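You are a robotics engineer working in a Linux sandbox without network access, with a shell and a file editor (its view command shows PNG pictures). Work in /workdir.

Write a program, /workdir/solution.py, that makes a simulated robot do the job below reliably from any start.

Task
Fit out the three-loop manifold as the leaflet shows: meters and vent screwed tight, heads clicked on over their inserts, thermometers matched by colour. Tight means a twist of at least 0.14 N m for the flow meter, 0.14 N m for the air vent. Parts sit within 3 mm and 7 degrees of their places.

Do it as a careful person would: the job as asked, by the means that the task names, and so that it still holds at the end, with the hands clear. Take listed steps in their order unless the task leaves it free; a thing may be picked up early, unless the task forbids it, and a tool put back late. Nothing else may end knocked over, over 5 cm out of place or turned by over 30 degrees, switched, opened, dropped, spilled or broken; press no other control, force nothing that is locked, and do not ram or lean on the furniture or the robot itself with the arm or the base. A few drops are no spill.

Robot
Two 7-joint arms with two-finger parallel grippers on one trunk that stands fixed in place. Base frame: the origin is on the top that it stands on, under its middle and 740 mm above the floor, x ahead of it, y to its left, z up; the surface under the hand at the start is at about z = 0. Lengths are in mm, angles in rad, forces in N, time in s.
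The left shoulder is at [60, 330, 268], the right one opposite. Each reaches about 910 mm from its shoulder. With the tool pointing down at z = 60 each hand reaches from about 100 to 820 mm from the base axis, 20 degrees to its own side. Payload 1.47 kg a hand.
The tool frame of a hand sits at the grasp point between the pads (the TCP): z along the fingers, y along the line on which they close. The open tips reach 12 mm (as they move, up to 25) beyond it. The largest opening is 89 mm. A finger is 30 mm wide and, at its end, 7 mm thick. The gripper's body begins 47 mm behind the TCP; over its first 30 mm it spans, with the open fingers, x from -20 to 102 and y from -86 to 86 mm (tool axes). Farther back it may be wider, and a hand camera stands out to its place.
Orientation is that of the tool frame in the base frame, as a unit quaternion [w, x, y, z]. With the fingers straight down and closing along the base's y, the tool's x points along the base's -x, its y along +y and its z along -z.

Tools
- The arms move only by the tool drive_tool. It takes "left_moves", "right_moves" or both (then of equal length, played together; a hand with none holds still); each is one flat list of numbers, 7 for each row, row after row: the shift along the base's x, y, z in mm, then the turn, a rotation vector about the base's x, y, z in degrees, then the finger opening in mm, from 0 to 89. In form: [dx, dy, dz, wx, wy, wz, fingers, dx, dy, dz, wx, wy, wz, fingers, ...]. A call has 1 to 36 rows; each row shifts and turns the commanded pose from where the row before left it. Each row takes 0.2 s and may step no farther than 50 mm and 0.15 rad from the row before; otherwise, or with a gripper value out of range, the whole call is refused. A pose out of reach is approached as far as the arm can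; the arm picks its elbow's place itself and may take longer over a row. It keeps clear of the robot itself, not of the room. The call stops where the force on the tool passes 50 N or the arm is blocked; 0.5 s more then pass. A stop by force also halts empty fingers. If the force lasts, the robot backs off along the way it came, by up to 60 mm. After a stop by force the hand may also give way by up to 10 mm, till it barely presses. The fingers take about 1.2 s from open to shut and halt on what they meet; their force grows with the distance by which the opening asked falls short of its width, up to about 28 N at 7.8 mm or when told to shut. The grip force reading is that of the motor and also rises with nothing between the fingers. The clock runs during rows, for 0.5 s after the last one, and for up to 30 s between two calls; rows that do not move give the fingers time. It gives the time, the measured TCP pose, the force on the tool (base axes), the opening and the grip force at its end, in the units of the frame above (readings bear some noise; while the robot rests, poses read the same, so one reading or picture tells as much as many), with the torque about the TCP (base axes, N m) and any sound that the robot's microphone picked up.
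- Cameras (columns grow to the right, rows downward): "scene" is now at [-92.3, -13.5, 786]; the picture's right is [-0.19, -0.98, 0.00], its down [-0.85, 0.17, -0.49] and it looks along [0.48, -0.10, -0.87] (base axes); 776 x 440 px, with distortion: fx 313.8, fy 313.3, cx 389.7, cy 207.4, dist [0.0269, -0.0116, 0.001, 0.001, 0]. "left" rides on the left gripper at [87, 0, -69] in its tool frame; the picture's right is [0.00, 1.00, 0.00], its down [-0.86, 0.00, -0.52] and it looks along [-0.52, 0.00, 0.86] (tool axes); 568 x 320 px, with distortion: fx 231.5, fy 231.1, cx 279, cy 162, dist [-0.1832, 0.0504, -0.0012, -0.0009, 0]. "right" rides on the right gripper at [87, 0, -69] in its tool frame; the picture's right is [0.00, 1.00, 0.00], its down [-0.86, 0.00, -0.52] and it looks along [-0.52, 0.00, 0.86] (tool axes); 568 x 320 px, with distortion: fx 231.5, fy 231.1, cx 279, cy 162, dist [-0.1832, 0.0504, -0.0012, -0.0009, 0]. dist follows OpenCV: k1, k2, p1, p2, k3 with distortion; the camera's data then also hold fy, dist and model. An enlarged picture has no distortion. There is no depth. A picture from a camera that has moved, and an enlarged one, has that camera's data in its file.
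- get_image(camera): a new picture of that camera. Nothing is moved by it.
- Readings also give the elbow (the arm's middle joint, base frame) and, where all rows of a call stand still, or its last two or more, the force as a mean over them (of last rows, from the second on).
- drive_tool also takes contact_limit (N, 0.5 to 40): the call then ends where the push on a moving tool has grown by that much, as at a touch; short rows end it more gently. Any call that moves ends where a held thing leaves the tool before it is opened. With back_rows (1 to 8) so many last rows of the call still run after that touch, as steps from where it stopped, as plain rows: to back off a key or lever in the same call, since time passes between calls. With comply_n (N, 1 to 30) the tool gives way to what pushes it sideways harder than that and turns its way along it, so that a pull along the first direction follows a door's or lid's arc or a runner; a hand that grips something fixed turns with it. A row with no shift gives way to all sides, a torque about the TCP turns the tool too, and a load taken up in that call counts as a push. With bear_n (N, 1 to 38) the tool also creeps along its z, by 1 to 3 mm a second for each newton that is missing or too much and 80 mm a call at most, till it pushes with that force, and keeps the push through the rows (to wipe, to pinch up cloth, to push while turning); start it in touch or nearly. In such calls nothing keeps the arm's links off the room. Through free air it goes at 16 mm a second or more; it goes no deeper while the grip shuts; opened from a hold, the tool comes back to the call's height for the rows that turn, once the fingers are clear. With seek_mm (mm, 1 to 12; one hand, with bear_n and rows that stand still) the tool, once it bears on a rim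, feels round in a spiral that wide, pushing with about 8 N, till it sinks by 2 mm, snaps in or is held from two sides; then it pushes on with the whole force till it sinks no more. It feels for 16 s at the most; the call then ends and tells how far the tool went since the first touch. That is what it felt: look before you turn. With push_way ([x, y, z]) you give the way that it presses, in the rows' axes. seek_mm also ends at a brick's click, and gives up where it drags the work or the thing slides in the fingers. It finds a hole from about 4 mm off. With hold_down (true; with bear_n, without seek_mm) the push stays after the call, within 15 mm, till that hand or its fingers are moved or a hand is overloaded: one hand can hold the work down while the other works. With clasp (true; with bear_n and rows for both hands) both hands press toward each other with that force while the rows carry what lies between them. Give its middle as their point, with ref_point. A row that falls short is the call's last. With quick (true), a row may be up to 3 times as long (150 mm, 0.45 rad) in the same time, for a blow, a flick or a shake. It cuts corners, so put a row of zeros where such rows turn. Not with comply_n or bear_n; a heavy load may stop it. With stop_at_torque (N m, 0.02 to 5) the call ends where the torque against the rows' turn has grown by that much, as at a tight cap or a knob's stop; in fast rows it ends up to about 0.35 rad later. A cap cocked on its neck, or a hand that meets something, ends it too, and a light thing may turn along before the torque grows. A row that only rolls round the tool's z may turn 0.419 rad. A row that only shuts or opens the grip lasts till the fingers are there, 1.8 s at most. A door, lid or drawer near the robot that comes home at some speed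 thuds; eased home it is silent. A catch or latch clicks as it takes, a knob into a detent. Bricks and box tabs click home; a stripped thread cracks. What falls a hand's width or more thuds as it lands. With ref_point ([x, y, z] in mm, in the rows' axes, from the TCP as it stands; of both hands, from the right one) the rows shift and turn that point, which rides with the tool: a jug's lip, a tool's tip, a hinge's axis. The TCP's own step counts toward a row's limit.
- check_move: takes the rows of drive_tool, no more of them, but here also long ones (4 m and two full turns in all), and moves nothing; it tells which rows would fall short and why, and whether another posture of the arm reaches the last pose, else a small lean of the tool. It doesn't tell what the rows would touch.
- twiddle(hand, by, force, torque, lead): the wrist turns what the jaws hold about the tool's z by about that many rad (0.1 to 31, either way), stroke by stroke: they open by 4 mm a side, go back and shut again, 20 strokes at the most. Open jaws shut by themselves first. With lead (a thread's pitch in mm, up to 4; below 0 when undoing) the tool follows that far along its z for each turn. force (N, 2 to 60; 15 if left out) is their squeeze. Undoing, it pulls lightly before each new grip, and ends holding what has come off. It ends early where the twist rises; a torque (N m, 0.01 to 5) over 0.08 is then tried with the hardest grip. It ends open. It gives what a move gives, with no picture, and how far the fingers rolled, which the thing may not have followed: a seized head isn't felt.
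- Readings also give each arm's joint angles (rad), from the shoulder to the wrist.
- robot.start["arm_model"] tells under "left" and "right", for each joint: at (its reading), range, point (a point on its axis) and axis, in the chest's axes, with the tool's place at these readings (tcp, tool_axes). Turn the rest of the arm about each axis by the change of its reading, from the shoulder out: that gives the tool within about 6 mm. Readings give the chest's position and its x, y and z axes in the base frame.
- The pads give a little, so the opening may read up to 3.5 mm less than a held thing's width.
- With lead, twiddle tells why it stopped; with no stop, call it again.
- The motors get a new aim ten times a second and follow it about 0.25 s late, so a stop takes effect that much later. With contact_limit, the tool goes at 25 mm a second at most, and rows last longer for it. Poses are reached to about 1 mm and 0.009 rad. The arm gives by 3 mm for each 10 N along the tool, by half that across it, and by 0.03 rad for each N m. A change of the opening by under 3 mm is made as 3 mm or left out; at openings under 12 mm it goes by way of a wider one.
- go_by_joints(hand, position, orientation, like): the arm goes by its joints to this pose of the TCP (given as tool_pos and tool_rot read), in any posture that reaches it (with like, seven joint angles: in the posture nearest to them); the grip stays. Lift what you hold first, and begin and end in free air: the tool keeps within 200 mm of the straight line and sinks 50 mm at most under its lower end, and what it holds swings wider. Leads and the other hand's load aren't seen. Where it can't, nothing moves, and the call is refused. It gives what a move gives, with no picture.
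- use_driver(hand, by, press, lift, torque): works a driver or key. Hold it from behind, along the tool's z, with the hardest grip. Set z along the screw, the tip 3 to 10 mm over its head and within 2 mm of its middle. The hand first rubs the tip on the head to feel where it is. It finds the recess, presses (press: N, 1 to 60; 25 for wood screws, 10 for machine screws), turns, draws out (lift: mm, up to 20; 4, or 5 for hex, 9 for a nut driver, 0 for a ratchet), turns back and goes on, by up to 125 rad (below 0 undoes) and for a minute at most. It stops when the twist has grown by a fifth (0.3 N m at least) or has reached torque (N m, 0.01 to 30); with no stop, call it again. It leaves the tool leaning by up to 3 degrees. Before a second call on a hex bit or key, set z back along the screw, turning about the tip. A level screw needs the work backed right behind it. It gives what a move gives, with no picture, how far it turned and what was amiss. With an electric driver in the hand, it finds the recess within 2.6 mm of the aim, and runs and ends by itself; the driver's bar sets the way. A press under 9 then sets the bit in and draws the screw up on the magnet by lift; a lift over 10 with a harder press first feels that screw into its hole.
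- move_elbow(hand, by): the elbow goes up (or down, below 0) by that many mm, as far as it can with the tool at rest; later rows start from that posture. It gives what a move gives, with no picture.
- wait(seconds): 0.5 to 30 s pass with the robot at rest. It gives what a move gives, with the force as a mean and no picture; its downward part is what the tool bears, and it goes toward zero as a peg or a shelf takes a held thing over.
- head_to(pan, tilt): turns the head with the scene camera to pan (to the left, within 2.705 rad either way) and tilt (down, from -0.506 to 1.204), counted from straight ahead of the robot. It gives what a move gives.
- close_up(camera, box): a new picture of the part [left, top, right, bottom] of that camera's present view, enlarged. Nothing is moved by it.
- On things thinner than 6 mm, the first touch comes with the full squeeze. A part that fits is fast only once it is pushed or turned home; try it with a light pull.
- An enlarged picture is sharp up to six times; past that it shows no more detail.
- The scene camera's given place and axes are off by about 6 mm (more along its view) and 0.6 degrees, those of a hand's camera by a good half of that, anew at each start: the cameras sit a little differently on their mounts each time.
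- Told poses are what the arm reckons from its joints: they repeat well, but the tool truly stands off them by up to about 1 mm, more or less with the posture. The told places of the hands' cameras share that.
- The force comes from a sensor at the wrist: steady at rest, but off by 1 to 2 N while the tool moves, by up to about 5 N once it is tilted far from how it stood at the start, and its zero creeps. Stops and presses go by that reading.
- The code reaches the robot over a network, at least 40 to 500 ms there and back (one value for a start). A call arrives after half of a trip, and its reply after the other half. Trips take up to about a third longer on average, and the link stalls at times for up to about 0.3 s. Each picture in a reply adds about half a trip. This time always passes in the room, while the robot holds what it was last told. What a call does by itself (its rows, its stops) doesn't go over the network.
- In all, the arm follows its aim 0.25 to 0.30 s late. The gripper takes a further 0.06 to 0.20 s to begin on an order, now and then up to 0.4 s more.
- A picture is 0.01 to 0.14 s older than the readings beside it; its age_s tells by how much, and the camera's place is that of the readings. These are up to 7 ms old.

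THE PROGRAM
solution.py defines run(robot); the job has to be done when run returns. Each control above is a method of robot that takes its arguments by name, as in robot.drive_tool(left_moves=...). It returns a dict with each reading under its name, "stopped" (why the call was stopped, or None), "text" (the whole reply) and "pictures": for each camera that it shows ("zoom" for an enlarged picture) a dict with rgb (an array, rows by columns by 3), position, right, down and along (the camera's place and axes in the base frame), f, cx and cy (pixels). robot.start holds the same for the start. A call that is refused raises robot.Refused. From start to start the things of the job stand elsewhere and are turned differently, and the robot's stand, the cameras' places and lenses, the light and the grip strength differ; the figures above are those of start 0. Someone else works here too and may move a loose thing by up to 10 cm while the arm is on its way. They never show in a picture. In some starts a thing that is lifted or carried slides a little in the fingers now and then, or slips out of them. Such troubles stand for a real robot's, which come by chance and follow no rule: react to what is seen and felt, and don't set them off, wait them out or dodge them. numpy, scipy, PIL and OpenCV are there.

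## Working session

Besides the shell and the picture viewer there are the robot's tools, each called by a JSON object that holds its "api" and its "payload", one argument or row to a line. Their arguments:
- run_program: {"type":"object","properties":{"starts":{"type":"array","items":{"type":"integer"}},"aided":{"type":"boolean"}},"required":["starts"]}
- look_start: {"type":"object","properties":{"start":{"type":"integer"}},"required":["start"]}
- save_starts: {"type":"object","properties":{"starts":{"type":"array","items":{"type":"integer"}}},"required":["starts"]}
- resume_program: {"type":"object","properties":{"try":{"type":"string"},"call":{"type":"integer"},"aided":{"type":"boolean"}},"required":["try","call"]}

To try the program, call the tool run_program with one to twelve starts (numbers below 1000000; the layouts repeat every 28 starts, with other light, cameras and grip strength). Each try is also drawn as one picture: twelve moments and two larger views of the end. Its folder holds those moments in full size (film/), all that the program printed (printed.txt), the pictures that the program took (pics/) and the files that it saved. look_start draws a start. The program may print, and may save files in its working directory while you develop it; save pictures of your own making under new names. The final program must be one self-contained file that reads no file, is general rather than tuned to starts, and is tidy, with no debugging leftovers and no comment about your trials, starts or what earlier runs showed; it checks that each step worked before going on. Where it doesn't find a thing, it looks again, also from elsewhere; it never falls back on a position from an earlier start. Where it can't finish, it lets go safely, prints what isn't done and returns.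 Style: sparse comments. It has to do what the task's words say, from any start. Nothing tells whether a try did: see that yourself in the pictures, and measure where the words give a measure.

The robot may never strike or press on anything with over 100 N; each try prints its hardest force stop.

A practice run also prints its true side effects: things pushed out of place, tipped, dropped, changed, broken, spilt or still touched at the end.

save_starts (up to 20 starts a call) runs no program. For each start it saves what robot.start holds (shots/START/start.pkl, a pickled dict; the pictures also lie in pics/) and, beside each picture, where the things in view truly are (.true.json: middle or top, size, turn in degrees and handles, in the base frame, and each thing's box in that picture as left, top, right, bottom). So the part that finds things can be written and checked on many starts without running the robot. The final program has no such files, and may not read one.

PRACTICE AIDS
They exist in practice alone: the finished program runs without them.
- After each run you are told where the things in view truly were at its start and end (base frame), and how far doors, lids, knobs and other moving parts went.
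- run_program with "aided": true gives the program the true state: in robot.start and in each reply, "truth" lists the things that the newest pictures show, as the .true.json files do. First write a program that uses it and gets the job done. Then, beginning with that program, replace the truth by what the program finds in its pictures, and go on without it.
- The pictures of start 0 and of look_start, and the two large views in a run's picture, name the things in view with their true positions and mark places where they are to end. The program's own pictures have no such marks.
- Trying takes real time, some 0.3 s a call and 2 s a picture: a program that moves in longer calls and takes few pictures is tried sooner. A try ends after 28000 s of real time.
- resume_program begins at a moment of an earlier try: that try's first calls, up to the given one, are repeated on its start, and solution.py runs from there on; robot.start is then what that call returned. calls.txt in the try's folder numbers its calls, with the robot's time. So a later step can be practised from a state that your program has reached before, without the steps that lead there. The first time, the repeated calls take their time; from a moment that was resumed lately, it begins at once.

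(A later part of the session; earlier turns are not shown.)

```bash
cd /workdir && cat src/4_body.py src/5_motion.py
```

```text
# ---------------------------------------------------------------- the robot's body

SHOULDERS = {"left": vec(60, 330, 268), "right": vec(60, -330, 268)}
JOINT_SIGNS = {"left": vec(-1, 1, -1, 1, -1, 1, -1), "right": np.ones(7)}
JOINT_LOW = vec(-2.7, -1.6, -1.8, 0.45, -2.4, 0.3, -2.9)
JOINT_HIGH = vec(2.7, 1.9, 1.8, 3.05, 2.4, 2.6, 2.9)
LINKS = np.array([[0, 0, 0], [0, 0, 293], [52.5, 0, 0], [-77.5, 0, 342.5], [0, 0, 0], [-76, 0, 97], [0, 0, 149.8]])
FLANGE_TO_TOOL = vec(-1, -1, 1)
LENS, GAZE = vec(87, 0, -69), unit(vec(-0.517, 0, 0.856))
PAD_HALF_WIDTH, PAD_LENGTH, WIDEST = 15.5, 39.0, 89.0

# Balls that cover the arm: link, place in the link's frame, radius. The first three are the upper arm.
ARM_BALLS = np.array([[1, 0, 0, 100, 75], [1, 0, 0, 190, 75], [3, 0, 0, 0, 90], [3, -50, 0, 75, 70],
                      [3, -77, 0, 145, 58], [3, -77, 0, 210, 58], [3, -77, 0, 275, 62], [3, -77, 0, 342, 68],
                      [5, -76, 0, 0, 52], [5, -76, 0, 50, 46]])
TRUNK = [rod((0, 0, 0), (0, 0, 55), 62), box((-60, 27), (-35, 35), (0, 130)), rod((-8, 0, 130), (-140, 0, 640), 28),
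         rod((-130, 0, 660), (-130, 0, 860), 90)]
for _shoulder in SHOULDERS.values():
    TRUNK += [rod(_shoulder * (1, 1, 0), _shoulder - 95 * Z, 68), rod(_shoulder - 95 * Z, _shoulder + 50 * Z, 84)]


def link_frames(hand, q):
    """Origins and axes of the seven links and, last, of the tool, for joint angles (..., 7)."""
    q = np.asarray(q, float) * JOINT_SIGNS[hand]
    p, R = np.broadcast_to(SHOULDERS[hand], q.shape[:-1] + (3,)), np.eye(3)
    frames = []
    for k, link in enumerate(LINKS):
        R = R @ spin(2 - k % 2, q[..., k])
        frames.append((p, R))
        p = p + R @ link
    return frames + [(p, R * FLANGE_TO_TOOL)]


def postures(hand, p, R):
    """Joint angles that reach a tool pose, sampled along the arm's spare freedom."""
    q7 = np.linspace(JOINT_LOW[6], JOINT_HIGH[6], 160)
    R6 = (R * FLANGE_TO_TOOL) @ spin(2, -q7)
    wrist = p - R[:, 2] * LINKS[6, 2] - R6 @ LINKS[5] - SHOULDERS[hand]
    upper, fore = LINKS[1] + LINKS[2], LINKS[3]
    bend = ((wrist ** 2).sum(1) - upper @ upper - fore @ fore) / (2 * norm(upper) * norm(fore))
    q4 = np.arccos(np.clip(bend, -1, 1)) + np.arctan2(upper[0], upper[2]) - np.arctan2(fore[0], fore[2])
    R4 = spin(1, q4)

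    def split(v, axis):
        along = (v * axis).sum(1)
        rest = v - along[:, None] * axis
        return along, norm(rest, axis=1) + 1e-9, unit(rest)

    inner, outer = unit(upper + R4 @ fore), unit(wrist)
    fore_along, fore_across, fore_side = split(R4[:, :, 2], inner)
    hinge_along, hinge_across, hinge_side = split(R6[:, :, 1], outer)
    swivel = -fore_along * hinge_along / (fore_across * hinge_across)
    valid = (np.abs(bend) < 1) & (np.abs(swivel) < 1)
    swivel = np.clip(swivel, -1, 1)[:, None]
    found = []
    for way in (1, -1):
        side = swivel * hinge_side + way * np.sqrt(1 - swivel ** 2) * np.cross(outer, hinge_side)
        R3 = (np.stack([outer, side, np.cross(outer, side)], -1)
              @ np.stack([inner, fore_side, np.cross(inner, fore_side)], -2))
        M = (R3 @ R4).transpose(0, 2, 1) @ R6
        q5, q6 = np.arctan2(-M[:, 0, 1], M[:, 1, 1]), np.arctan2(-M[:, 2, 0], M[:, 2, 2])
        for flip in (1, -1):
            q1 = np.arctan2(flip * R3[:, 1, 2], flip * R3[:, 0, 2])
            q2 = flip * np.arccos(np.clip(R3[:, 2, 2], -1, 1))
            q3 = np.arctan2(flip * R3[:, 2, 1], -flip * R3[:, 2, 0])
            found.append((np.stack([q1, q2, q3, q4, q5, q6, q7], 1) * JOINT_SIGNS[hand])[valid])
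    q = np.vstack(found)
    return q[((q >= JOINT_LOW) & (q <= JOINT_HIGH)).all(1)]


def strain(q):
    """How far postures are from an easy one with the elbow up."""
    cramped = np.maximum(0.35 - np.minimum(q - JOINT_LOW, JOINT_HIGH - q), 0)
    folded_over = np.maximum(q[..., 1], 0) * np.maximum(q[..., 3] - 2.2, 0)
    return q ** 2 @ vec(0.03, 0, 0.5, 0, 0.3, 0, 0.04) + 3 * (cramped ** 2).sum(-1) + 3 * folded_over


def tip_reach(opening):
    """How far the finger tips lie beyond the TCP."""
    return np.sqrt(55 ** 2 - (opening / 2 - 9) ** 2) - 30.04


def hand_balls(opening):
    """Balls (x, y, z, radius) in the tool frame that cover the gripper; the bulky ones with some room."""
    y, z = opening / 2, tip_reach(opening)
    pivot, joint = vec(0, 35, -91), vec(0, y + 26, z - 61)
    elbow = pivot + turn(X * (0.70 - np.arcsin((y - 9) / 55))) @ vec(0, 47, 24)
    finger = [(x, y + 3.5, z - back, 3.5) for x in (-12, -6, 0, 6, 12) for back in (3.5, 9, 15, 22, 29, 35.5)]
    finger += [(x, y + out, z - 0.5, 0.5) for x in (-15, 15) for out in (0.5, 6.5)]
    finger += [(x, y + 9, z - back, 4.5) for x in (-4, 4) for back in (11, 18, 25, 32, 39)]
    finger += [(x, y + 11, z - 46, 9) for x in (-7, 7)]
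    finger += [(*place + x * X, 11) for x in (-6, 6) for place in (joint, elbow, (elbow + pivot) / 2)]
    finger = np.array(finger)
    body = [(x, side, -60, 14) for x in (-11, 11) for side in (-38, -19, 0, 19, 38)]
    body += [(0, side, back, r) for back, r in ((-80, 29), (-105, 36), (-135, 42)) for side in (r - 56, 0, 56 - r)]
    body += [(0, 0, -175, 45), (-42, 0, -100, 25), (95, 0, -83, 25), (50, 0, -113, 13), (70, 0, -101, 13)]
    return np.vstack([finger, finger * (1, -1, 1, 1), body])


def arm_balls(hand, q):
    """Centres (..., n, 3) and radii of the balls that cover the arm."""
    frames = link_frames(hand, q)
    centres = [frames[link][0] + frames[link][1] @ place for link, place in zip(ARM_BALLS[:, 0], ARM_BALLS[:, 1:4])]
    return np.stack(centres, -2), ARM_BALLS[:, 4]


def carried(balls, p, R):
    """Where balls in the tool frame are at tool poses p (..., 3), R (..., 3, 3)."""
    return p[..., None, :] + balls[:, :3] @ np.swapaxes(R, -1, -2)


def clearance(shapes, centres, radii, limit):
    """The least gap between balls (..., n) and the shapes or the table, capped at limit."""
    gaps = centres[..., 2] - radii
    for group in (radii < 12, radii >= 12):
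        if group.any():
            reach = distance(shapes, centres[..., group, :], limit + radii[group].max()) - radii[group]
            gaps[..., group] = np.minimum(gaps[..., group], reach)
    return np.minimum(gaps.min(-1), limit)


def finger_shapes(opening):
    """What the fingers hide from their own camera, in the tool frame."""
    y, z = opening / 2, tip_reach(opening)
    return [shape for side in (1, -1) for shape in (
        box((-15.5, 15.5), (side * y, side * (y + 7)), (z - PAD_LENGTH, z)),
        box((-8, 8), (side * y, side * (y + 13.5)), (z - 45, z - 7)),
        box((-15, 15), (side * (y + 2), side * (y + 36)), (-80, z - 39)))]


# ---------------------------------------------------------------- moving

LOOSE_LAYER = box((-100, 900), (-900, 900), (0, 55))
BERTH = 22


def subdivided(route, step):
    """The postures of a route, with more between them so that no joint changes by more than the step."""
    return route[:1] + [q for a, b in zip(route, route[1:])
                        for q in np.linspace(a, b, int((np.abs(b - a) / step).max()) + 2)[1:]]


class Arm:
    """One arm with its gripper and camera; obstacles() tells what it has to keep clear of."""

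    def __init__(self, link, hand, obstacles):
        self.link, self.hand, self.obstacles = link, hand, obstacles
        self.side = 1 if hand == "left" else -1
        self.shoulder = SHOULDERS[hand]
        self.other = None
        self.opening = self.gap
        self.hold, self.above, self.missed, self.trail = None, None, [], []
        self.mount, self.gain = np.zeros(6), np.ones(3)
        aside = postures(hand, self.shoulder + vec(-20, self.side * 400, 90), spin(2, -self.side * np.pi / 2) @ DOWN)
        self.rest = aside[strain(aside).argmin()]

    @property
    def pose(self):
        w, x, y, z = self.link.state[self.hand + "_tool_rot"]
        return np.array(self.link.state[self.hand + "_tool_pos"], float), Rotation.from_quat([x, y, z, w]).as_matrix()

    @property
    def joints(self):
        return np.array(self.link.state[self.hand + "_joint angles"], float)

    @property
    def gap(self):
        return min(self.link.state[self.hand + "_finger_gap"], WIDEST)

    @property
    def force(self):
        return np.array(self.link.state[self.hand + "_ft_force"], float)

    @property
    def is_parked(self):
        return norm(self.pose[0] - link_frames(self.hand, self.rest)[7][0]) < 10

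    def shapes(self, q):
        """The arm and its gripper in this posture, with the berth that the other arm gives them."""
        frames = link_frames(self.hand, q)
        centres, _ = arm_balls(self.hand, q)
        p, R = frames[7]
        return [rod(self.shoulder - 110 * Z, self.shoulder + 110 * Z, 140), rod(self.shoulder, centres[2], 135),
                rod(centres[2] - 90 * Z, centres[2] + 100 * Z, 135), rod(centres[3], frames[5][0], 100),
                rod(frames[5][0], centres[8], 85), rod(p - R[:, 2] * 300, p - R[:, 2] * 50, 80),
                box((-50, 122), (-96, 96), (-110, 35)).moved(p, R)]

    def room(self, q, balls, shapes):
        """The clearance of postures (n, 7), with the hand covered by these balls."""
        centres, radii = arm_balls(self.hand, q)
        hand = carried(balls, *link_frames(self.hand, q)[7])
        upper = norm(hand[:, :, None] - centres[:, None, :3], axis=-1) - balls[:, 3:] - radii[:3]
        return np.min([clearance(shapes + TRUNK, hand, balls[:, 3], 30), upper.min((1, 2)),
                       clearance(shapes + TRUNK, centres[:, 3:], radii[3:], 30),
                       clearance(shapes + TRUNK[:4], centres[:, :3], radii[:3], 30)], 0)

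    def posture(self, p, R, near=None, pull=0.05):
        """The best free posture for a tool pose while the other arm is parked, with its cost; or None and infinity."""
        q = postures(self.hand, p, R)
        cost = strain(q) + pull * ((q - (self.joints if near is None else near)) ** 2).sum(1)
        order = np.argsort(cost)[:48:2]
        if len(order):
            room = self.room(q[order], hand_balls(60)[-24:], self.obstacles() + self.other.shapes(self.other.rest))
            cost = np.where(room > 0, cost[order] + 0.02 * np.maximum(12 - room, 0), np.inf)
            if np.isfinite(cost.min()):
                return q[order[cost.argmin()]], cost.min()
        return None, np.inf

    def travel_room(self, q):
        balls = hand_balls(self.gap)
        balls = np.vstack([balls[::2], balls[-24:]] + ([self.hold.balls] if self.hold else []))
        return self.room(q, balls, self.obstacles() + self.other.shapes(self.other.joints) + [LOOSE_LAYER])

    def is_roomy(self, q):
        return self.travel_room(q[None])[0] > BERTH / 2

    def is_free(self, a, b):
        """Whether the way between two postures is roomy; near its ends it may be as tight as they are."""
        q = np.linspace(a, b, int(np.abs(b - a).max() / 0.04) + 3)
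        room, tool = self.travel_room(q), link_frames(self.hand, q)[7][0]
        needed = np.min([room[end] - 3 + 0.15 * norm(tool - tool[end], axis=1) for end in (0, -1)], 0)
        return (room >= np.minimum(needed, BERTH)).all()

    def stops_near(self, q):
        """Roomy postures above and round this one, through which the arm may come or go."""
        p, R = link_frames(self.hand, q)[7]
        middle = self.shoulder + 330 * unit((p - self.shoulder) * (1, 1, 0)) + 110 * Z
        upright = between(R[:, 2], -Z) @ R
        poses = [(p + 70 * Z, R), (p + 160 * Z, R), (p + 130 * Z, upright), (middle, upright), (middle, R)]
        poses += [(p + 150 * heading(azimuth, 0.8), R) for azimuth in rad(np.arange(0, 360, 60))]
        found = [self.posture(*pose, near=q, pull=1.0)[0] for pose in poses]
        return [q for q in found if q is not None and self.is_roomy(q)]

    def routes(self, goal):
        """Gives free ways to a posture, the shortest first, as the postures to pass through."""
        if self.is_free(self.joints, goal):
            yield [self.joints, goal]
        stops = [self.joints, goal] + self.stops_near(self.joints) + self.stops_near(goal)
        stops = np.array(stops + [q for q in self.trail[-6:] + [self.rest] if self.is_roomy(q)])
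        lengths = np.abs(stops[:, None] - stops).max(2) + 0.7
        lengths[0, 1] = 0
        is_open = cache(lambda a, b: self.is_free(stops[a], stops[b]))
        while True:
            before, path = dijkstra(lengths, indices=0, return_predecessors=True)[1], [1]
            if before[1] < 0:
                return
            while path[0]:
                path.insert(0, before[path[0]])
            legs = list(zip(path, path[1:]))
            blocked = [leg for leg in legs if not is_open(*leg)]
            if not blocked:
                yield list(stops[path])
            for leg in blocked or [max(legs, key=lambda leg: lengths[leg])]:
                lengths[leg] = 0

    def rows_along(self, q, most=999):
        """Rows that lead the tool the way it takes through these close-set postures."""
        p, R = link_frames(self.hand, q)[7]
        turns = Rotation.from_matrix(R)
        steps = np.maximum(norm(np.diff(p, axis=0), axis=1) / 42, (turns[1:] * turns[:-1].inv()).magnitude() / 0.125)
        way = np.concatenate([[0], np.cumsum(steps + 1e-9)])
        count = min(int(way[-1]) + 1, most)
        marks = np.interp(np.linspace(0, way[-1], count + 1), way, np.arange(len(way))).round().astype(int)
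        twists = (turns[marks[1:]] * turns[marks[:-1]].inv()).as_rotvec(degrees=True)
        return np.hstack([np.diff(p[marks], axis=0), twists, np.full((count, 1), self.opening)]).ravel().tolist()

    def can_follow(self, route):
        legs = zip(route, route[1:])
        return self.can_drive([value for leg in legs
                               for value in self.rows_along(np.linspace(*leg, 400), 36 // (len(route) - 1))])

    def has_tool_at(self, q):
        p, R = link_frames(self.hand, q)[7]
        return norm(self.pose[0] - p) < 8 and norm(rotvec(self.pose[1] @ R.T)) < 0.04

    def is_in(self, q, play=60):
        """Whether the tool and all links are about where this posture has them."""
        here, there = arm_balls(self.hand, [self.joints, q])[0]
        return self.has_tool_at(q) and norm(here - there, axis=1).max() < play

    def will_do(self, q, play):
        """Whether the arm is in this posture, or else in a like one with enough room."""
        room, planned = self.travel_room(np.array([self.joints, q]))
        return self.is_in(q) or (self.is_in(q, play) and room > min(planned - 3, BERTH / 2))

    def swing(self, q):
        """Goes to a posture close by, by the joints."""
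        p, R = link_frames(self.hand, q)[7]
        x, y, z, w = Rotation.from_matrix(R).as_quat().tolist()
        with suppress(Trouble):
            self.link.call("go_by_joints", hand=self.hand, position=p.tolist(), orientation=[w, x, y, z],
                           like=q.tolist())
        return self.is_in(q)

    def follow(self, a, b):
        """Leads the tool from where one posture has it to the next; tells whether the arm is in that posture."""
        rows = self.rows_along(np.vstack([self.joints, np.linspace(a, b, 400)]))
        for k in range(0, len(rows), 36 * 7):
            stopped = self.drive(rows[k:k + 36 * 7])["stopped"]
            if stopped:
                raise Trouble(f"the {self.hand} arm did not get there: {stopped}")
        if self.has_tool_at(b) and np.abs(self.joints - b).max() > 0.2 and self.is_free(self.joints, b):
            self.swing(b)
        return self.will_do(b, 130)

    def lead_along(self, routes):
        """Leads the tool along the first route that it can follow; tells whether the arm kept to it."""
        for route in filter(self.can_follow, routes):
            self.trail += route[:-1]
            marks = subdivided(route, vec(1.4, *[np.inf] * 6))
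            return all(map(self.follow, marks, marks[1:]))
        return False

    def step_along(self, routes):
        """Takes the first route by the joints, in short steps; tells whether the arm kept to it."""
        return any(all(map(self.swing, subdivided(route, 0.4)[1:])) for route in islice(routes, 1))

    def travel(self, goal):
        """Goes to a posture by a route that is free and that the arm can follow."""
        self.withdraw()
        for attempt in range(2):
            if self.lead_along(islice(self.routes(goal), 3)):
                return
            if strain(goal) > 2 or self.step_along(self.routes(goal)) or self.will_do(goal, np.inf):
                break
            with suppress(Trouble):
                self.link.call("move_elbow", hand=self.hand, by=300)
        if not self.will_do(goal, np.inf):
            raise Trouble(f"the {self.hand} arm has no free way")

    def park(self):
        if not self.is_parked:
            self.travel(self.rest)

    def go(self, q):
        self.other.park()
        self.travel(q)

    def hover(self, stand):
        """Goes to the place from which the hand comes straight down to a stand."""
        self.missed.append(stand)
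        q, _ = self.posture(stand.p + stand.rise * way_up(stand.R), stand.R, near=stand.q, pull=2.0)
        if q is None:
            raise Trouble(f"the {self.hand} arm cannot reach {stand.p.round()}")
        self.go(q)
        if not self.can_drive(self.rows_to(stand.p, stand.R)):
            raise Trouble(f"the {self.hand} arm cannot come down at {stand.p.round()}")
        self.missed.pop()
        self.above = self.pose[0][2]

    def doubt(self, p, R):
        """The cost of a tool pose for being like those that the arm has failed to get to."""
        return 2 * sum(norm(stand.p - p) < 40 and norm(rotvec(stand.R @ R.T)) < 0.45 for stand in self.missed) ** 2

    def withdraw(self):
        """Rises to the height at which the hand last hovered."""
        if self.above is not None:
            p, R = self.pose
            if p[2] < self.above - 3:
                way = way_up(R)
                if self.glide(p + way * (self.above - p[2]) / way[2], step=10, contact_limit=15):
                    raise Trouble(f"the {self.hand} hand was stopped on its way up")
            self.above = None

    def rows_to(self, p, R=None, step=30.0):
        here, now = self.pose
        twist = np.zeros(3) if R is None else rotvec(R @ now.T)
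        count = int(np.ceil(np.clip(max(norm(p - here) / step, norm(twist) / 0.12), 1, 36)))
        return [*((p - here) / count).tolist(), *np.degrees(twist / count).tolist(), float(self.opening)] * count

    def drive(self, rows, **options):
        return self.link.call("drive_tool", **{self.hand + "_moves": rows}, **options)

    def can_drive(self, rows):
        with suppress(Trouble):
            return "every row is in reach" in self.link.call("check_move", **{self.hand + "_moves": rows})["text"]
        return False

    def glide(self, p, R=None, step=30.0, **options):
        """Moves the tool straight; tells why it was stopped, if it was."""
        return self.drive(self.rows_to(p, R, step), **options)["stopped"]

    def push(self, depth, force):
        """Pushes straight down, giving way sideways, until it bears with that force."""
        return self.drive(self.rows_to(self.pose[0] - depth * Z, step=1.5), contact_limit=force, comply_n=1.5)

    def press(self, force, depth):
        """Presses down step by step, easing sideways, until it bears with the force or has sunk so deep.

        It lets up again, and tells whether something snapped in.
        """
        start, idle, shift, snapped = self.pose[0], self.force, np.zeros(3), False
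        while shift[2] > -50 and start[2] - self.pose[0][2] < depth:
            load = self.force - idle
            if load[2] > (0.6 * force if snapped else force):
                break
            step = vec(*np.clip(0.27 * load + 0.6 * (start - self.pose[0]), -1.8, 1.8)[:2], -2)
            reply = self.drive(self.rows_to(self.pose[0] + step))
            shift += step
            snapped |= "snap" in reply["text"]
            if reply["stopped"]:
                return snapped
        self.glide(2 * self.pose[0] - start - shift, step=8)
        return snapped

    def grip(self, opening):
        if abs(opening - self.opening) > 1:
            self.opening = opening
            self.drive([0.0] * 6 + [float(opening)])
        return self.gap

    def view(self, point, half_height):
        """An enlarged picture round a point, so many mm up and down from it."""
        p, R = self.pose
        seen = (point - p) @ R - LENS
        depth = max(seen @ GAZE, 30)
        frame = self.link.robot.start["pictures"][self.hand]
        size = vec(*frame["rgb"].shape[1::-1])
        slope = vec(seen[1], seen @ np.cross(GAZE, Y)) / depth
        middle = vec(frame["cx"], frame["cy"]) + frame["f"] * slope * (1 - 0.17 * min(slope @ slope, 1))
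        half = size * min(frame["f"] * half_height / depth / size[1], 0.5)
        middle = np.clip(middle, half, size - half)
        reply = self.link.call("close_up", camera=self.hand, box=[*(middle - half).tolist(), *(middle + half).tolist()])
        fingers = [shape.moved(p, R) for shape in finger_shapes(self.gap)]
        return View(next(iter(reply["pictures"].values())), self.hand, self.gain, self.mount, fingers)

    def aim(self, point, reach, slants, bearings=range(-135, 181, 45), away=()):
        """Puts the camera so far from a point, looking at it with one of the slants from the vertical.

        bearings are the choices for the side that the camera's top faces, from the outward direction;
        both are in degrees. The place keeps apart from the eyes given as away.
        """
        outward = np.arctan2(*(point - self.shoulder)[1::-1])
        marks = point + grid((-14, 0, 14), (-14, 0, 14), [6])
        walls = [shape for shape in self.obstacles() + TRUNK if shape.distance(point[None])[0] > 3]
        balls = hand_balls(WIDEST)
        choices = []
        for rank, slant in enumerate(rad(slants)):
            for bearing in rad(bearings):
                R = spin(2, outward + bearing + np.pi) @ DOWN @ spin(1, np.arctan2(-GAZE[0], GAZE[2]) - slant)
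                eye = point - R @ GAZE * reach
                p = eye - R @ LENS
                is_clear = clearance(walls, carried(balls, p, R), balls[:, 3], BERTH) == BERTH
                if is_clear and all(norm(eye - other) > 0.33 * reach for other in away):
                    q, cost = self.posture(p, R, pull=0.15)
                    if q is not None:
                        choices.append((cost + 0.8 * rank + 5 * hidden(walls, marks, eye, 0, 8, reach).mean(), q))
            if choices and min(cost for cost, _ in choices) < 2.0 + 0.8 * rank:
                break
        for _, q in sorted(choices, key=lambda choice: choice[0])[:3]:
            try:
                return self.go(q)
            except Trouble:
                continue
        raise Trouble(f"the {self.hand} camera cannot be aimed at {point.round()}")


class Link:
    """The line to the robot; keeps the latest readings."""

    def __init__(self, robot):
        self.robot, self.state = robot, robot.start

    def call(self, name, **arguments):
        try:
            reply = getattr(self.robot, name)(**arguments)
        except self.robot.Refused as refusal:
            raise Trouble(f"{name} was refused: {refusal}") from None
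        if "left_tool_pos" in reply:
            self.state = reply
        return reply
```

```bash
cd /workdir && cat src/6_scene.py src/7_find.py
```

```text
# ---------------------------------------------------------------- finding the manifold and what stands round it

def best_place(view, marks, places):
    """Of places (x, y, yaw), the one at which marks (colour, weight, points) fit the picture best."""
    R, p = spin(2, places[:, 2]), places * (1, 1, 0)
    score = sum(weight * view.share(colour, carried(points, p, R)).mean(1) for colour, weight, points in marks)
    return places[score.argmax()], score.max()


def search_place(view, marks, xs, ys, yaws):
    place, _ = best_place(view, marks, grid(np.arange(*xs, 8), np.arange(*ys, 8), rad(np.arange(*yaws, 3))))
    fine = np.linspace(-1, 1, 9)
    place, score = best_place(view, marks, place + grid(8 * fine, 8 * fine, 0.06 * fine))
    return place * (1, 1, 0), spin(2, place[2]), score


def spot_manifold(view):
    mouths = np.array([mouth for kind, mouth in PORTS if kind in RIMS])
    marks = [(RED, 1, grid((31, 46, 61), [199], [95])), (BLUE, 1, grid((-61, -46, -31), [199], [75])),
             (BRASS, 1, np.vstack([mouths - 3 * Z, [(46, 175, 78), (-46, 175, 58)]])),
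             (PALE, 0.5, grid([46], (-100, -32, 32, 100, 112), [80])),
             (PALE, 0.5, grid([-46], (-130, -100, -32, 32, 100), [60])),
             (WOOD, 0.5, grid([-92], np.arange(-170, 225, 30), [12])),
             (TABLE, 0.5, np.vstack([grid([-110], np.arange(-170, 225, 30), [0]), grid((-90, -60), (-194, 243), [0])]))]
    return search_place(view, marks, (150, 480), (-420, 380), (-21, 22))


def spot_leaflet(view):
    """The leaflet stands like a tent; gives its shapes, thickened by what the place may be off."""
    depth, width, height = LEAFLET

    def face(ys, shares):
        y, share = grid(ys, shares).T
        return np.stack([depth * (share - 1), y, height * share], 1)

    across, sides, up = np.linspace(-0.9, 0.9, 12) * width, vec(-1, 1), (0.05, 0.15, 0.25, 0.35, 0.45)
    inside = [face(across, (0.02, 0.05)), face(sides * (width - 7), up), face(across, np.linspace(0.1, 0.9, 6))]
    outside = [grid((-depth - 7, -depth - 14), across, [0]), face(sides * (width + 9), up)]
    marks = [(PAPER, 1, points) for points in inside] + [(PAPER, -1, points) for points in outside]
    marks.append((TABLE, 0.5, outside[0]))
    p, R, _ = search_place(view, marks, (420, 760), (-450, 450), (-30, 31))
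    lean = np.arctan2(depth, height)
    half = (5, width + 8, np.hypot(depth, height) / 2 + 3)
    shapes = [Shape((side * depth / 2, 0, height / 2), spin(1, -side * lean), half) for side in (-1, 1)]
    shapes += [box((-share * depth, share * depth), (-width - 8, width + 8), (0, (1 - share) * height + 5))
               for share in (1, 0.7, 0.4)]
    return [shape.moved(p, R) for shape in shapes]


def spot_clutter(view):
    """The staple carton and the coil of pipe, where they are in sight."""
    shapes = []
    across, along = np.linspace(-48, 48, 5), np.linspace(-73, 73, 7)
    top, rim = grid(across, along, [70]), np.vstack([grid((-48, 48), along, [70]), grid(across, (-73, 73), [70])])
    beside = np.vstack([grid([64], along, [70]), grid([-66], along, [0])])
    ends = grid(across, (-90, 90), [70])
    marks = [(WOOD, 1, top), (WOOD, -0.3, beside), (TABLE, 0.2, beside),
             (LIGHT, 2, rim), (LIGHT, -1.3, beside), (LIGHT, -0.7, ends)]
    p, R, score = search_place(view, marks, (450, 760), (-750, 750), (-24, 25))
    if score > 1.0:
        shapes.append(box((-67, 67), (-92, 92), (0, 74)).moved(p, R))
    ring = heading(np.linspace(0, 2 * np.pi, 24, endpoint=False), np.full(24, np.pi / 2)).T
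    marks = [(RED, 0.5, ring * 110 + 22 * Z), (RED, 0.5, ring * 124 + 22 * Z), (RED, -0.5, ring * 75 + 22 * Z)]
    p, _, score = search_place(view, marks, (400, 800), (-800, 800), (0, 1))
    if score > 0.25:
        shapes += [rod(p + 120 * a + 25 * Z, p + 120 * b + 25 * Z, 27) for a, b in zip(ring[::2], np.roll(ring, -3, 0)[::2])]
    return shapes


def fit_manifold(views, p, R):
    """Fits the manifold's place and the mounts of the hand cameras to the ports' rims in the views."""
    rims = [(mouth, RIMS[kind]) for kind, mouth in PORTS if kind in RIMS]
    start = np.concatenate([p[:2], [rotvec(R)[2]], np.zeros(12 + 2 * len(views))])
    sigma = np.concatenate([(15, 15, 0.05), (3, 3, 5, 0.006, 0.006, 0.006) * 2, np.full(2 * len(views), 0.5)])

    def place(x):
        return vec(*x[:2], 0), spin(2, x[2])

    def mount(x, hand):
        return x[3:9] if hand == HANDS[0] else x[9:15]

    def misses(x):
        p, R = place(x)
        return np.array([(views[k].project(p + R @ mouth, views[k].mounted(mount(x, views[k].camera))) - uv)
                         / views[k].scale(p + mouth) + x[15 + 2 * k:17 + 2 * k] for k, mouth, uv in sightings])

    x = start
    for span in (20, 4):
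        sightings = []
        for k, view in enumerate(views):
            view.remount(mount(x, view.camera))
            for mouth, radii in rims:
                expected = p + R @ mouth
                if view.shows(view.project(expected), 20):
                    centre, score = find_rim(view, expected, radii, span)
                    if score > 0.3:
                        sightings.append((k, mouth, view.project(centre)))
        if len(sightings) < 3 * len(views):
            raise Trouble("the manifold's ports are not to be seen")
        for loss in ("soft_l1", "cauchy"):
            x = least_squares(lambda y: np.concatenate([misses(y).ravel() / 0.6, (y - start) / sigma / 2]), x,
                              loss=loss, x_scale=sigma).x
        p, R = place(x)
    if np.median(norm(misses(x), axis=1)) > 0.6:
        raise Trouble("the manifold's ports do not fit its shape")
    return p, R, {hand: mount(x, hand) for hand in HANDS}


# ---------------------------------------------------------------- finding loose things

LOOKALIKES = {RED: (METER, RED_DIAL), BLUE: (BLUE_DIAL, HEAD), PALE: (HEAD, METER), BRASS: (VENT, INSERT)}


def silhouette(view, shapes, margin=0.0):
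    """The pixels that these shapes cover."""
    mask = np.zeros(view.raw.shape[:2], np.uint8)
    angles = np.linspace(0, 2 * np.pi, 20, endpoint=False)
    rings = np.vstack([np.stack([np.cos(angles), np.sin(angles), 0 * angles + z], 1) for z in (-1, 1)])
    for shape in shapes:
        corners = rings if shape.is_round else grid((-1, 1), (-1, 1), (-1, 1))
        points = shape.centre + (corners * (shape.half + margin)) @ shape.R.T
        points = np.linspace(points, points[::-1], 5).reshape(-1, 3)
        points = points[(points - view.eye) @ view.R[:, 2] > 15]
        if len(points) > 2:
            cv2.fillConvexPoly(mask, cv2.convexHull(view.project(points).round().astype(np.int32)), 1)
    return mask.astype(bool)


class Evidence:
    """For each pixel of a view and each colour: how much it speaks for a new part of that colour there."""

    def __init__(self, view, known):
        self.view = view
        self.grain = view.f / max(view.eye[2] - 15, 60)
        self.votes = 2 * view.maps[:DARK + 1] - 1
        self.votes[DARK] *= 0.3
        side = int(70 * self.grain)
        wide = cv2.morphologyEx(np.uint8(view.maps[PALE] > 0.4), cv2.MORPH_OPEN, np.ones((side, side), np.uint8))
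        self.votes[PALE][cv2.dilate(wide, np.ones((5, 5), np.uint8)) > 0] = -0.1
        _, patches, boxes, _ = cv2.connectedComponentsWithStats(np.uint8(view.maps[RED] > 0.4))
        self.votes[RED][(patches > 0) & (boxes[:, 2:4].max(1) > 100 * self.grain)[patches]] = -0.1
        mask = silhouette(view, known, 1.5)
        self.votes[:, mask] = 0.25 * self.votes[:, mask] - 0.15
        self.blind = silhouette(view, view.blinds, 1.5)
        self.votes[:, self.blind] = 0

    def explain(self, part):
        self.votes[:, silhouette(self.view, part.shapes, 1.0)] = -0.1

    def blobs(self, colour):
        """Patches of a colour that nothing explains: area, middle and spread, in mm on the table."""
        _, _, boxes, middles = cv2.connectedComponentsWithStats(np.uint8(self.votes[colour] > 0.3))
        least = 350 if colour == PALE else 60
        return [(box[4] / self.grain ** 2, middle, max(box[2:4]) / self.grain)
                for box, middle in zip(boxes[1:], middles[1:]) if box[4] > least * self.grain ** 2]

    def weigh(self, body, middles, axes):
        """For each pose of the body: the area that speaks for it less that against it, and the area in sight."""
        view, (points, colours, areas) = self.view, body.sprites
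        toward = unit(view.eye - middles)
        along = np.clip((toward * axes).sum(1), -1, 1)
        k = np.round(np.arccos(along) / np.pi * 24).astype(int)
        side = unit(toward - along[:, None] * axes + 1e-6)
        frames = np.stack([side, np.cross(axes, side), axes], 1) @ view.R
        centres = (middles - view.eye) @ view.R
        seen = centres[:, None] + points[k] @ frames
        uv = view.centre + view.f * seen[..., :2] / np.maximum(seen[..., 2:], 20)
        u, v = np.moveaxis(np.clip(uv.round(), 0, view.size - 1).astype(int), -1, 0)
        shown = view.shows(uv) & ~self.blind[v, u]
        area = areas[k] * ((view.eye[2] - 15) / np.maximum(view.eye[2] - middles[:, 2], 60)) ** 2
        return area * (self.votes[colours[k], v, u] * shown).mean(1), area * shown.mean(1)


def guess_poses(kind, colour, witnesses, view, uv, size, supports):
    """Ways in which a part may lie round a pixel of a view: the best of each way to rest, and one free of rest."""
    body = kind.body
    gaps = [shape.distance(view.on_level(uv, 20)[None] * (1, 1, 0) + shape.centre * Z)[0] for shape in supports]
    tops = [2 * shape.half[2] for shape, gap in zip(supports, gaps) if gap < 8]
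    rests = [(tilt, level) for tilt in kind.tilts for level in [0] + tops]
    rests += [(0, top - kind.sunk) for top in tops if top > 20 and kind.sunk]
    count = len(rests) + 1
    key = body.sprites[0][np.isin(body.sprites[1], (colour, GLASS if colour == PALE else colour)), 2].mean()
    scale = view.scale(view.on_level(uv, 20))

    # A guess is the pixel of the colour's middle, the azimuth, the tilt and the level underneath.
    guesses = np.zeros((count, 260, 5))
    guesses[..., :2] = uv + scale * DICE.normal(0, 1, (count, 260, 2)) * DICE.uniform(1, 0.22 * size, (count, 260, 1))
    guesses[..., 2] = DICE.uniform(0, 2 * np.pi, (count, 260))
    guesses[:-1, :, 3:] = (np.array(rests) * (np.pi / 180, 1))[:, None]
    guesses[-1, :, 3:] = np.stack([DICE.normal(np.pi / 2, 0.25, 260), DICE.uniform(0, 25, 260)], 1)
    freedom = np.tile(vec(0.7 * scale, 0.7 * scale, 0.07, 0, 0), (count, 1, 1))
    freedom[-1, :, 3:] = 0.06, 1.5
    for scatter in (3.0, 1.8, 1.0, 0.5, 0):
        flat = guesses.reshape(-1, 5)
        axes = heading(flat[:, 2], flat[:, 3]).T
        heights = np.abs(flat[:, 4]) + body.rest_height(axes[:, 2])
        middles = view.on_level(flat[:, :2], (heights + key * axes[:, 2])[:, None]) - key * axes
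        score = sum(witness.weigh(body, middles, axes)[0] for witness in witnesses).reshape(count, -1)
        order = np.argsort(-score, axis=1)[:, :int(2 + 3 * scatter)]
        guesses = np.take_along_axis(guesses, np.tile(order, 60)[:, :100, None], 1)
        guesses[:, 2:] += scatter * freedom * DICE.normal(0, 1, guesses[:, 2:].shape)
    best = order[:, 0] + np.arange(count) * score.shape[1]
    return [Part(kind, middles[k] - axes[k] * body.length / 2, axes[k], score.flat[k], at_rest=k != best[-1])
            for k in best]


def refine(part, views, blinds):
    """Fits the part's edges to the views; a part at rest keeps its height and tilt."""
    middle, half = part.middle, Z * part.kind.body.length / 2
    R = spin(2, np.arctan2(part.axis[1], part.axis[0])) @ spin(1, angle_of(part.axis, Z))

    def pose_of(x):
        turned = R @ turn(vec(*x[3:], 0))
        return middle + x[:3] - turned @ half, turned

    sigma = vec(3, 3, 0.2, 0.01 + 0.15 * norm(part.axis[:2]), 0.01) if part.at_rest else vec(3, 3, 4, 0.15, 0.15)
    fit = fit_edges(part.kind.body, views, pose_of, np.zeros(5), sigma, (3.0, 1.5), blinds=blinds)
    p, R = pose_of(fit.x)
    return Part(part.kind, p, R[:, 2], fit.support, at_rest=part.at_rest)


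def band_contrast(head, views):
    """How much darker the place of a head's grey band is than the same place at its other end."""
    total = 0.0
    for view in views:
        toward = unit(view.eye - head.middle)
        side = toward - head.axis * (toward @ head.axis)
        around = [turn(head.axis * angle) @ unit(side) * 20 for angle in np.linspace(-0.7, 0.7, 7)]
        points = head.middle + np.array(around) + vec(-23, -21.5, -20, 20, 21.5, 23)[:, None, None] * head.axis
        uv = view.project(points)
        if view.shows(uv).all() and not hidden(view.blinds, points.reshape(-1, 3), view.eye, 0, 1, 400, 80).any():
            light = np.log(sample(view.image[..., 1], uv))
            total += (light[3:].mean() - light[:3].mean()) * norm(side)
    return total


def identify(colour, witnesses, view, uv, size, blinds, supports):
    """The part that best explains a patch of colour, if any does."""
    views = [witness.view for witness in witnesses]
    guesses = [guess for kind in LOOKALIKES[colour]
               for guess in guess_poses(kind, colour, witnesses, view, uv, size, supports)]
    guesses.sort(key=lambda guess: -guess.score)
    best, most = None, 0
    for guess in guesses[:5]:
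        if guess.score < max(0.6 * guesses[0].score, 60):
            break
        if guess.kind is HEAD and abs(guess.axis[2]) < 0.5 and band_contrast(guess, views) < 0:
            guess.p, guess.axis = guess.p + guess.axis * HEAD.body.length, -guess.axis
        part = refine(guess, views, blinds)
        body = part.kind.body
        votes, area = np.array([witness.weigh(body, part.middle[None], part.axis[None])
                                for witness in witnesses])[:, :, 0].T
        whole = body.sprites[2].min()
        part.sightings = int((area > 0.6 * whole).sum())
        merit = votes.sum() * part.score * (1.0 if part.at_rest else 0.88)
        if votes.sum() > 0.25 * max(area.sum(), whole) and part.score > 0.32 and merit > most:
            best, most = part, merit
    return best


def find_parts(views, known, supports, near=None):
    """The loose parts in the views. near is a point and how far from it to search."""
    witnesses = [Evidence(view, known) for view in views]
    found = []
    for colour in LOOKALIKES:
        tried = []
        for _ in range(24):
            blobs = [(area, witness.view.on_level(uv, 20), witness.view, uv, size)
                     for witness in witnesses for area, uv, size in witness.blobs(colour) if size < 170]
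            blobs = [blob for blob in blobs if all(norm(blob[1] - spot) > 10 for spot in tried)
                     and (near is None or norm((blob[1] - near[0])[:2]) < near[1])]
            if not blobs:
                break
            _, spot, view, uv, size = max(blobs, key=lambda blob: blob[0])
            tried.append(spot)
            present = [witness for witness in witnesses if witness.view.shows(witness.view.project(spot), -15)]
            blinds = known + supports + [shape for other in found for shape in other.shapes]
            part = identify(colour, present, view, uv, size, blinds, supports)
            if part:
                found.append(part)
                for witness in witnesses:
                    witness.explain(part)
    return found


def find_holder(half, views, known, before=None):
    """The best match for a wooden holder of this half size, and its shape. It leans to the place it had before."""
    cell = 3.0
    centre = np.mean([view.on_level(view.centre, 0) for view in views], 0) if before is None else before.centre
    xs, ys = (centre[k] + cell * np.arange(-span, span + 1) for k, span in enumerate((140, 160) if before is None else (85, 85)))
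    points = grid(xs, ys, [2 * half[2]])
    votes, count = np.zeros(len(points)), np.full(len(points), 0.3)
    for view in views:
        uv = view.project(points)
        u, v = np.clip(uv.round(), 0, view.size - 1).astype(int).T
        shown = view.shows(uv) & ~silhouette(view, view.blinds + known, 1.5)[v, u]
        votes += shown * (view.maps[WOOD][v, u] - view.maps[TABLE][v, u])
        count += shown
    votes = (votes / count).reshape(len(xs), len(ys))
    reach = int((norm(half[:2]) + 16) / cell)
    ticks = cell * np.arange(-reach, reach + 1)
    offsets = grid(xs[reach:-reach], ys[reach:-reach]) - centre[:2]
    start = 0.0 if before is None else rotvec(before.R)[2]
    best = (-np.inf,)
    for angle in rad(np.arange(-90, 90, 3)):
        R = spin(2, start + angle)
        edge = (np.abs(grid(ticks, ticks, [0]) @ R) - half)[:, :2].max(1).reshape(len(ticks), -1)
        kernel = np.where(edge < 0, np.clip(-edge / cell, 0, 1) * (0.4 + 0.6 * (edge > -15)), -np.clip(edge / cell, 0, 1) * (edge < 15))
        score = correlate(votes, kernel / np.abs(kernel).sum()).ravel()
        if before is not None:
            score = score - 0.0002 * norm(offsets, axis=1) - 0.02 * abs(angle)
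        if score.max() > best[0]:
            best = score.max(), vec(*centre[:2] + offsets[score.argmax()], half[2]), R
    score, p, R = best
    corners = np.array([(-1, -1, 1), (1, -1, 1), (1, 1, 1), (-1, 1, 1)]) * half
    lines = [(a, b, np.cross(Z, unit(b - a)), WOOD) for a, b in zip(corners, np.roll(corners, -1, 0))]
    fit = fit_edges(Wires(lines=lines), views, lambda x: (p + vec(*x[:2], 0), R @ spin(2, x[2])), np.zeros(3),
                    vec(3, 3, 0.03), (4.0, 2.0), blinds=known)
    return score, Shape(p + vec(*fit.x[:2], 0), R @ spin(2, fit.x[2]), half)
```

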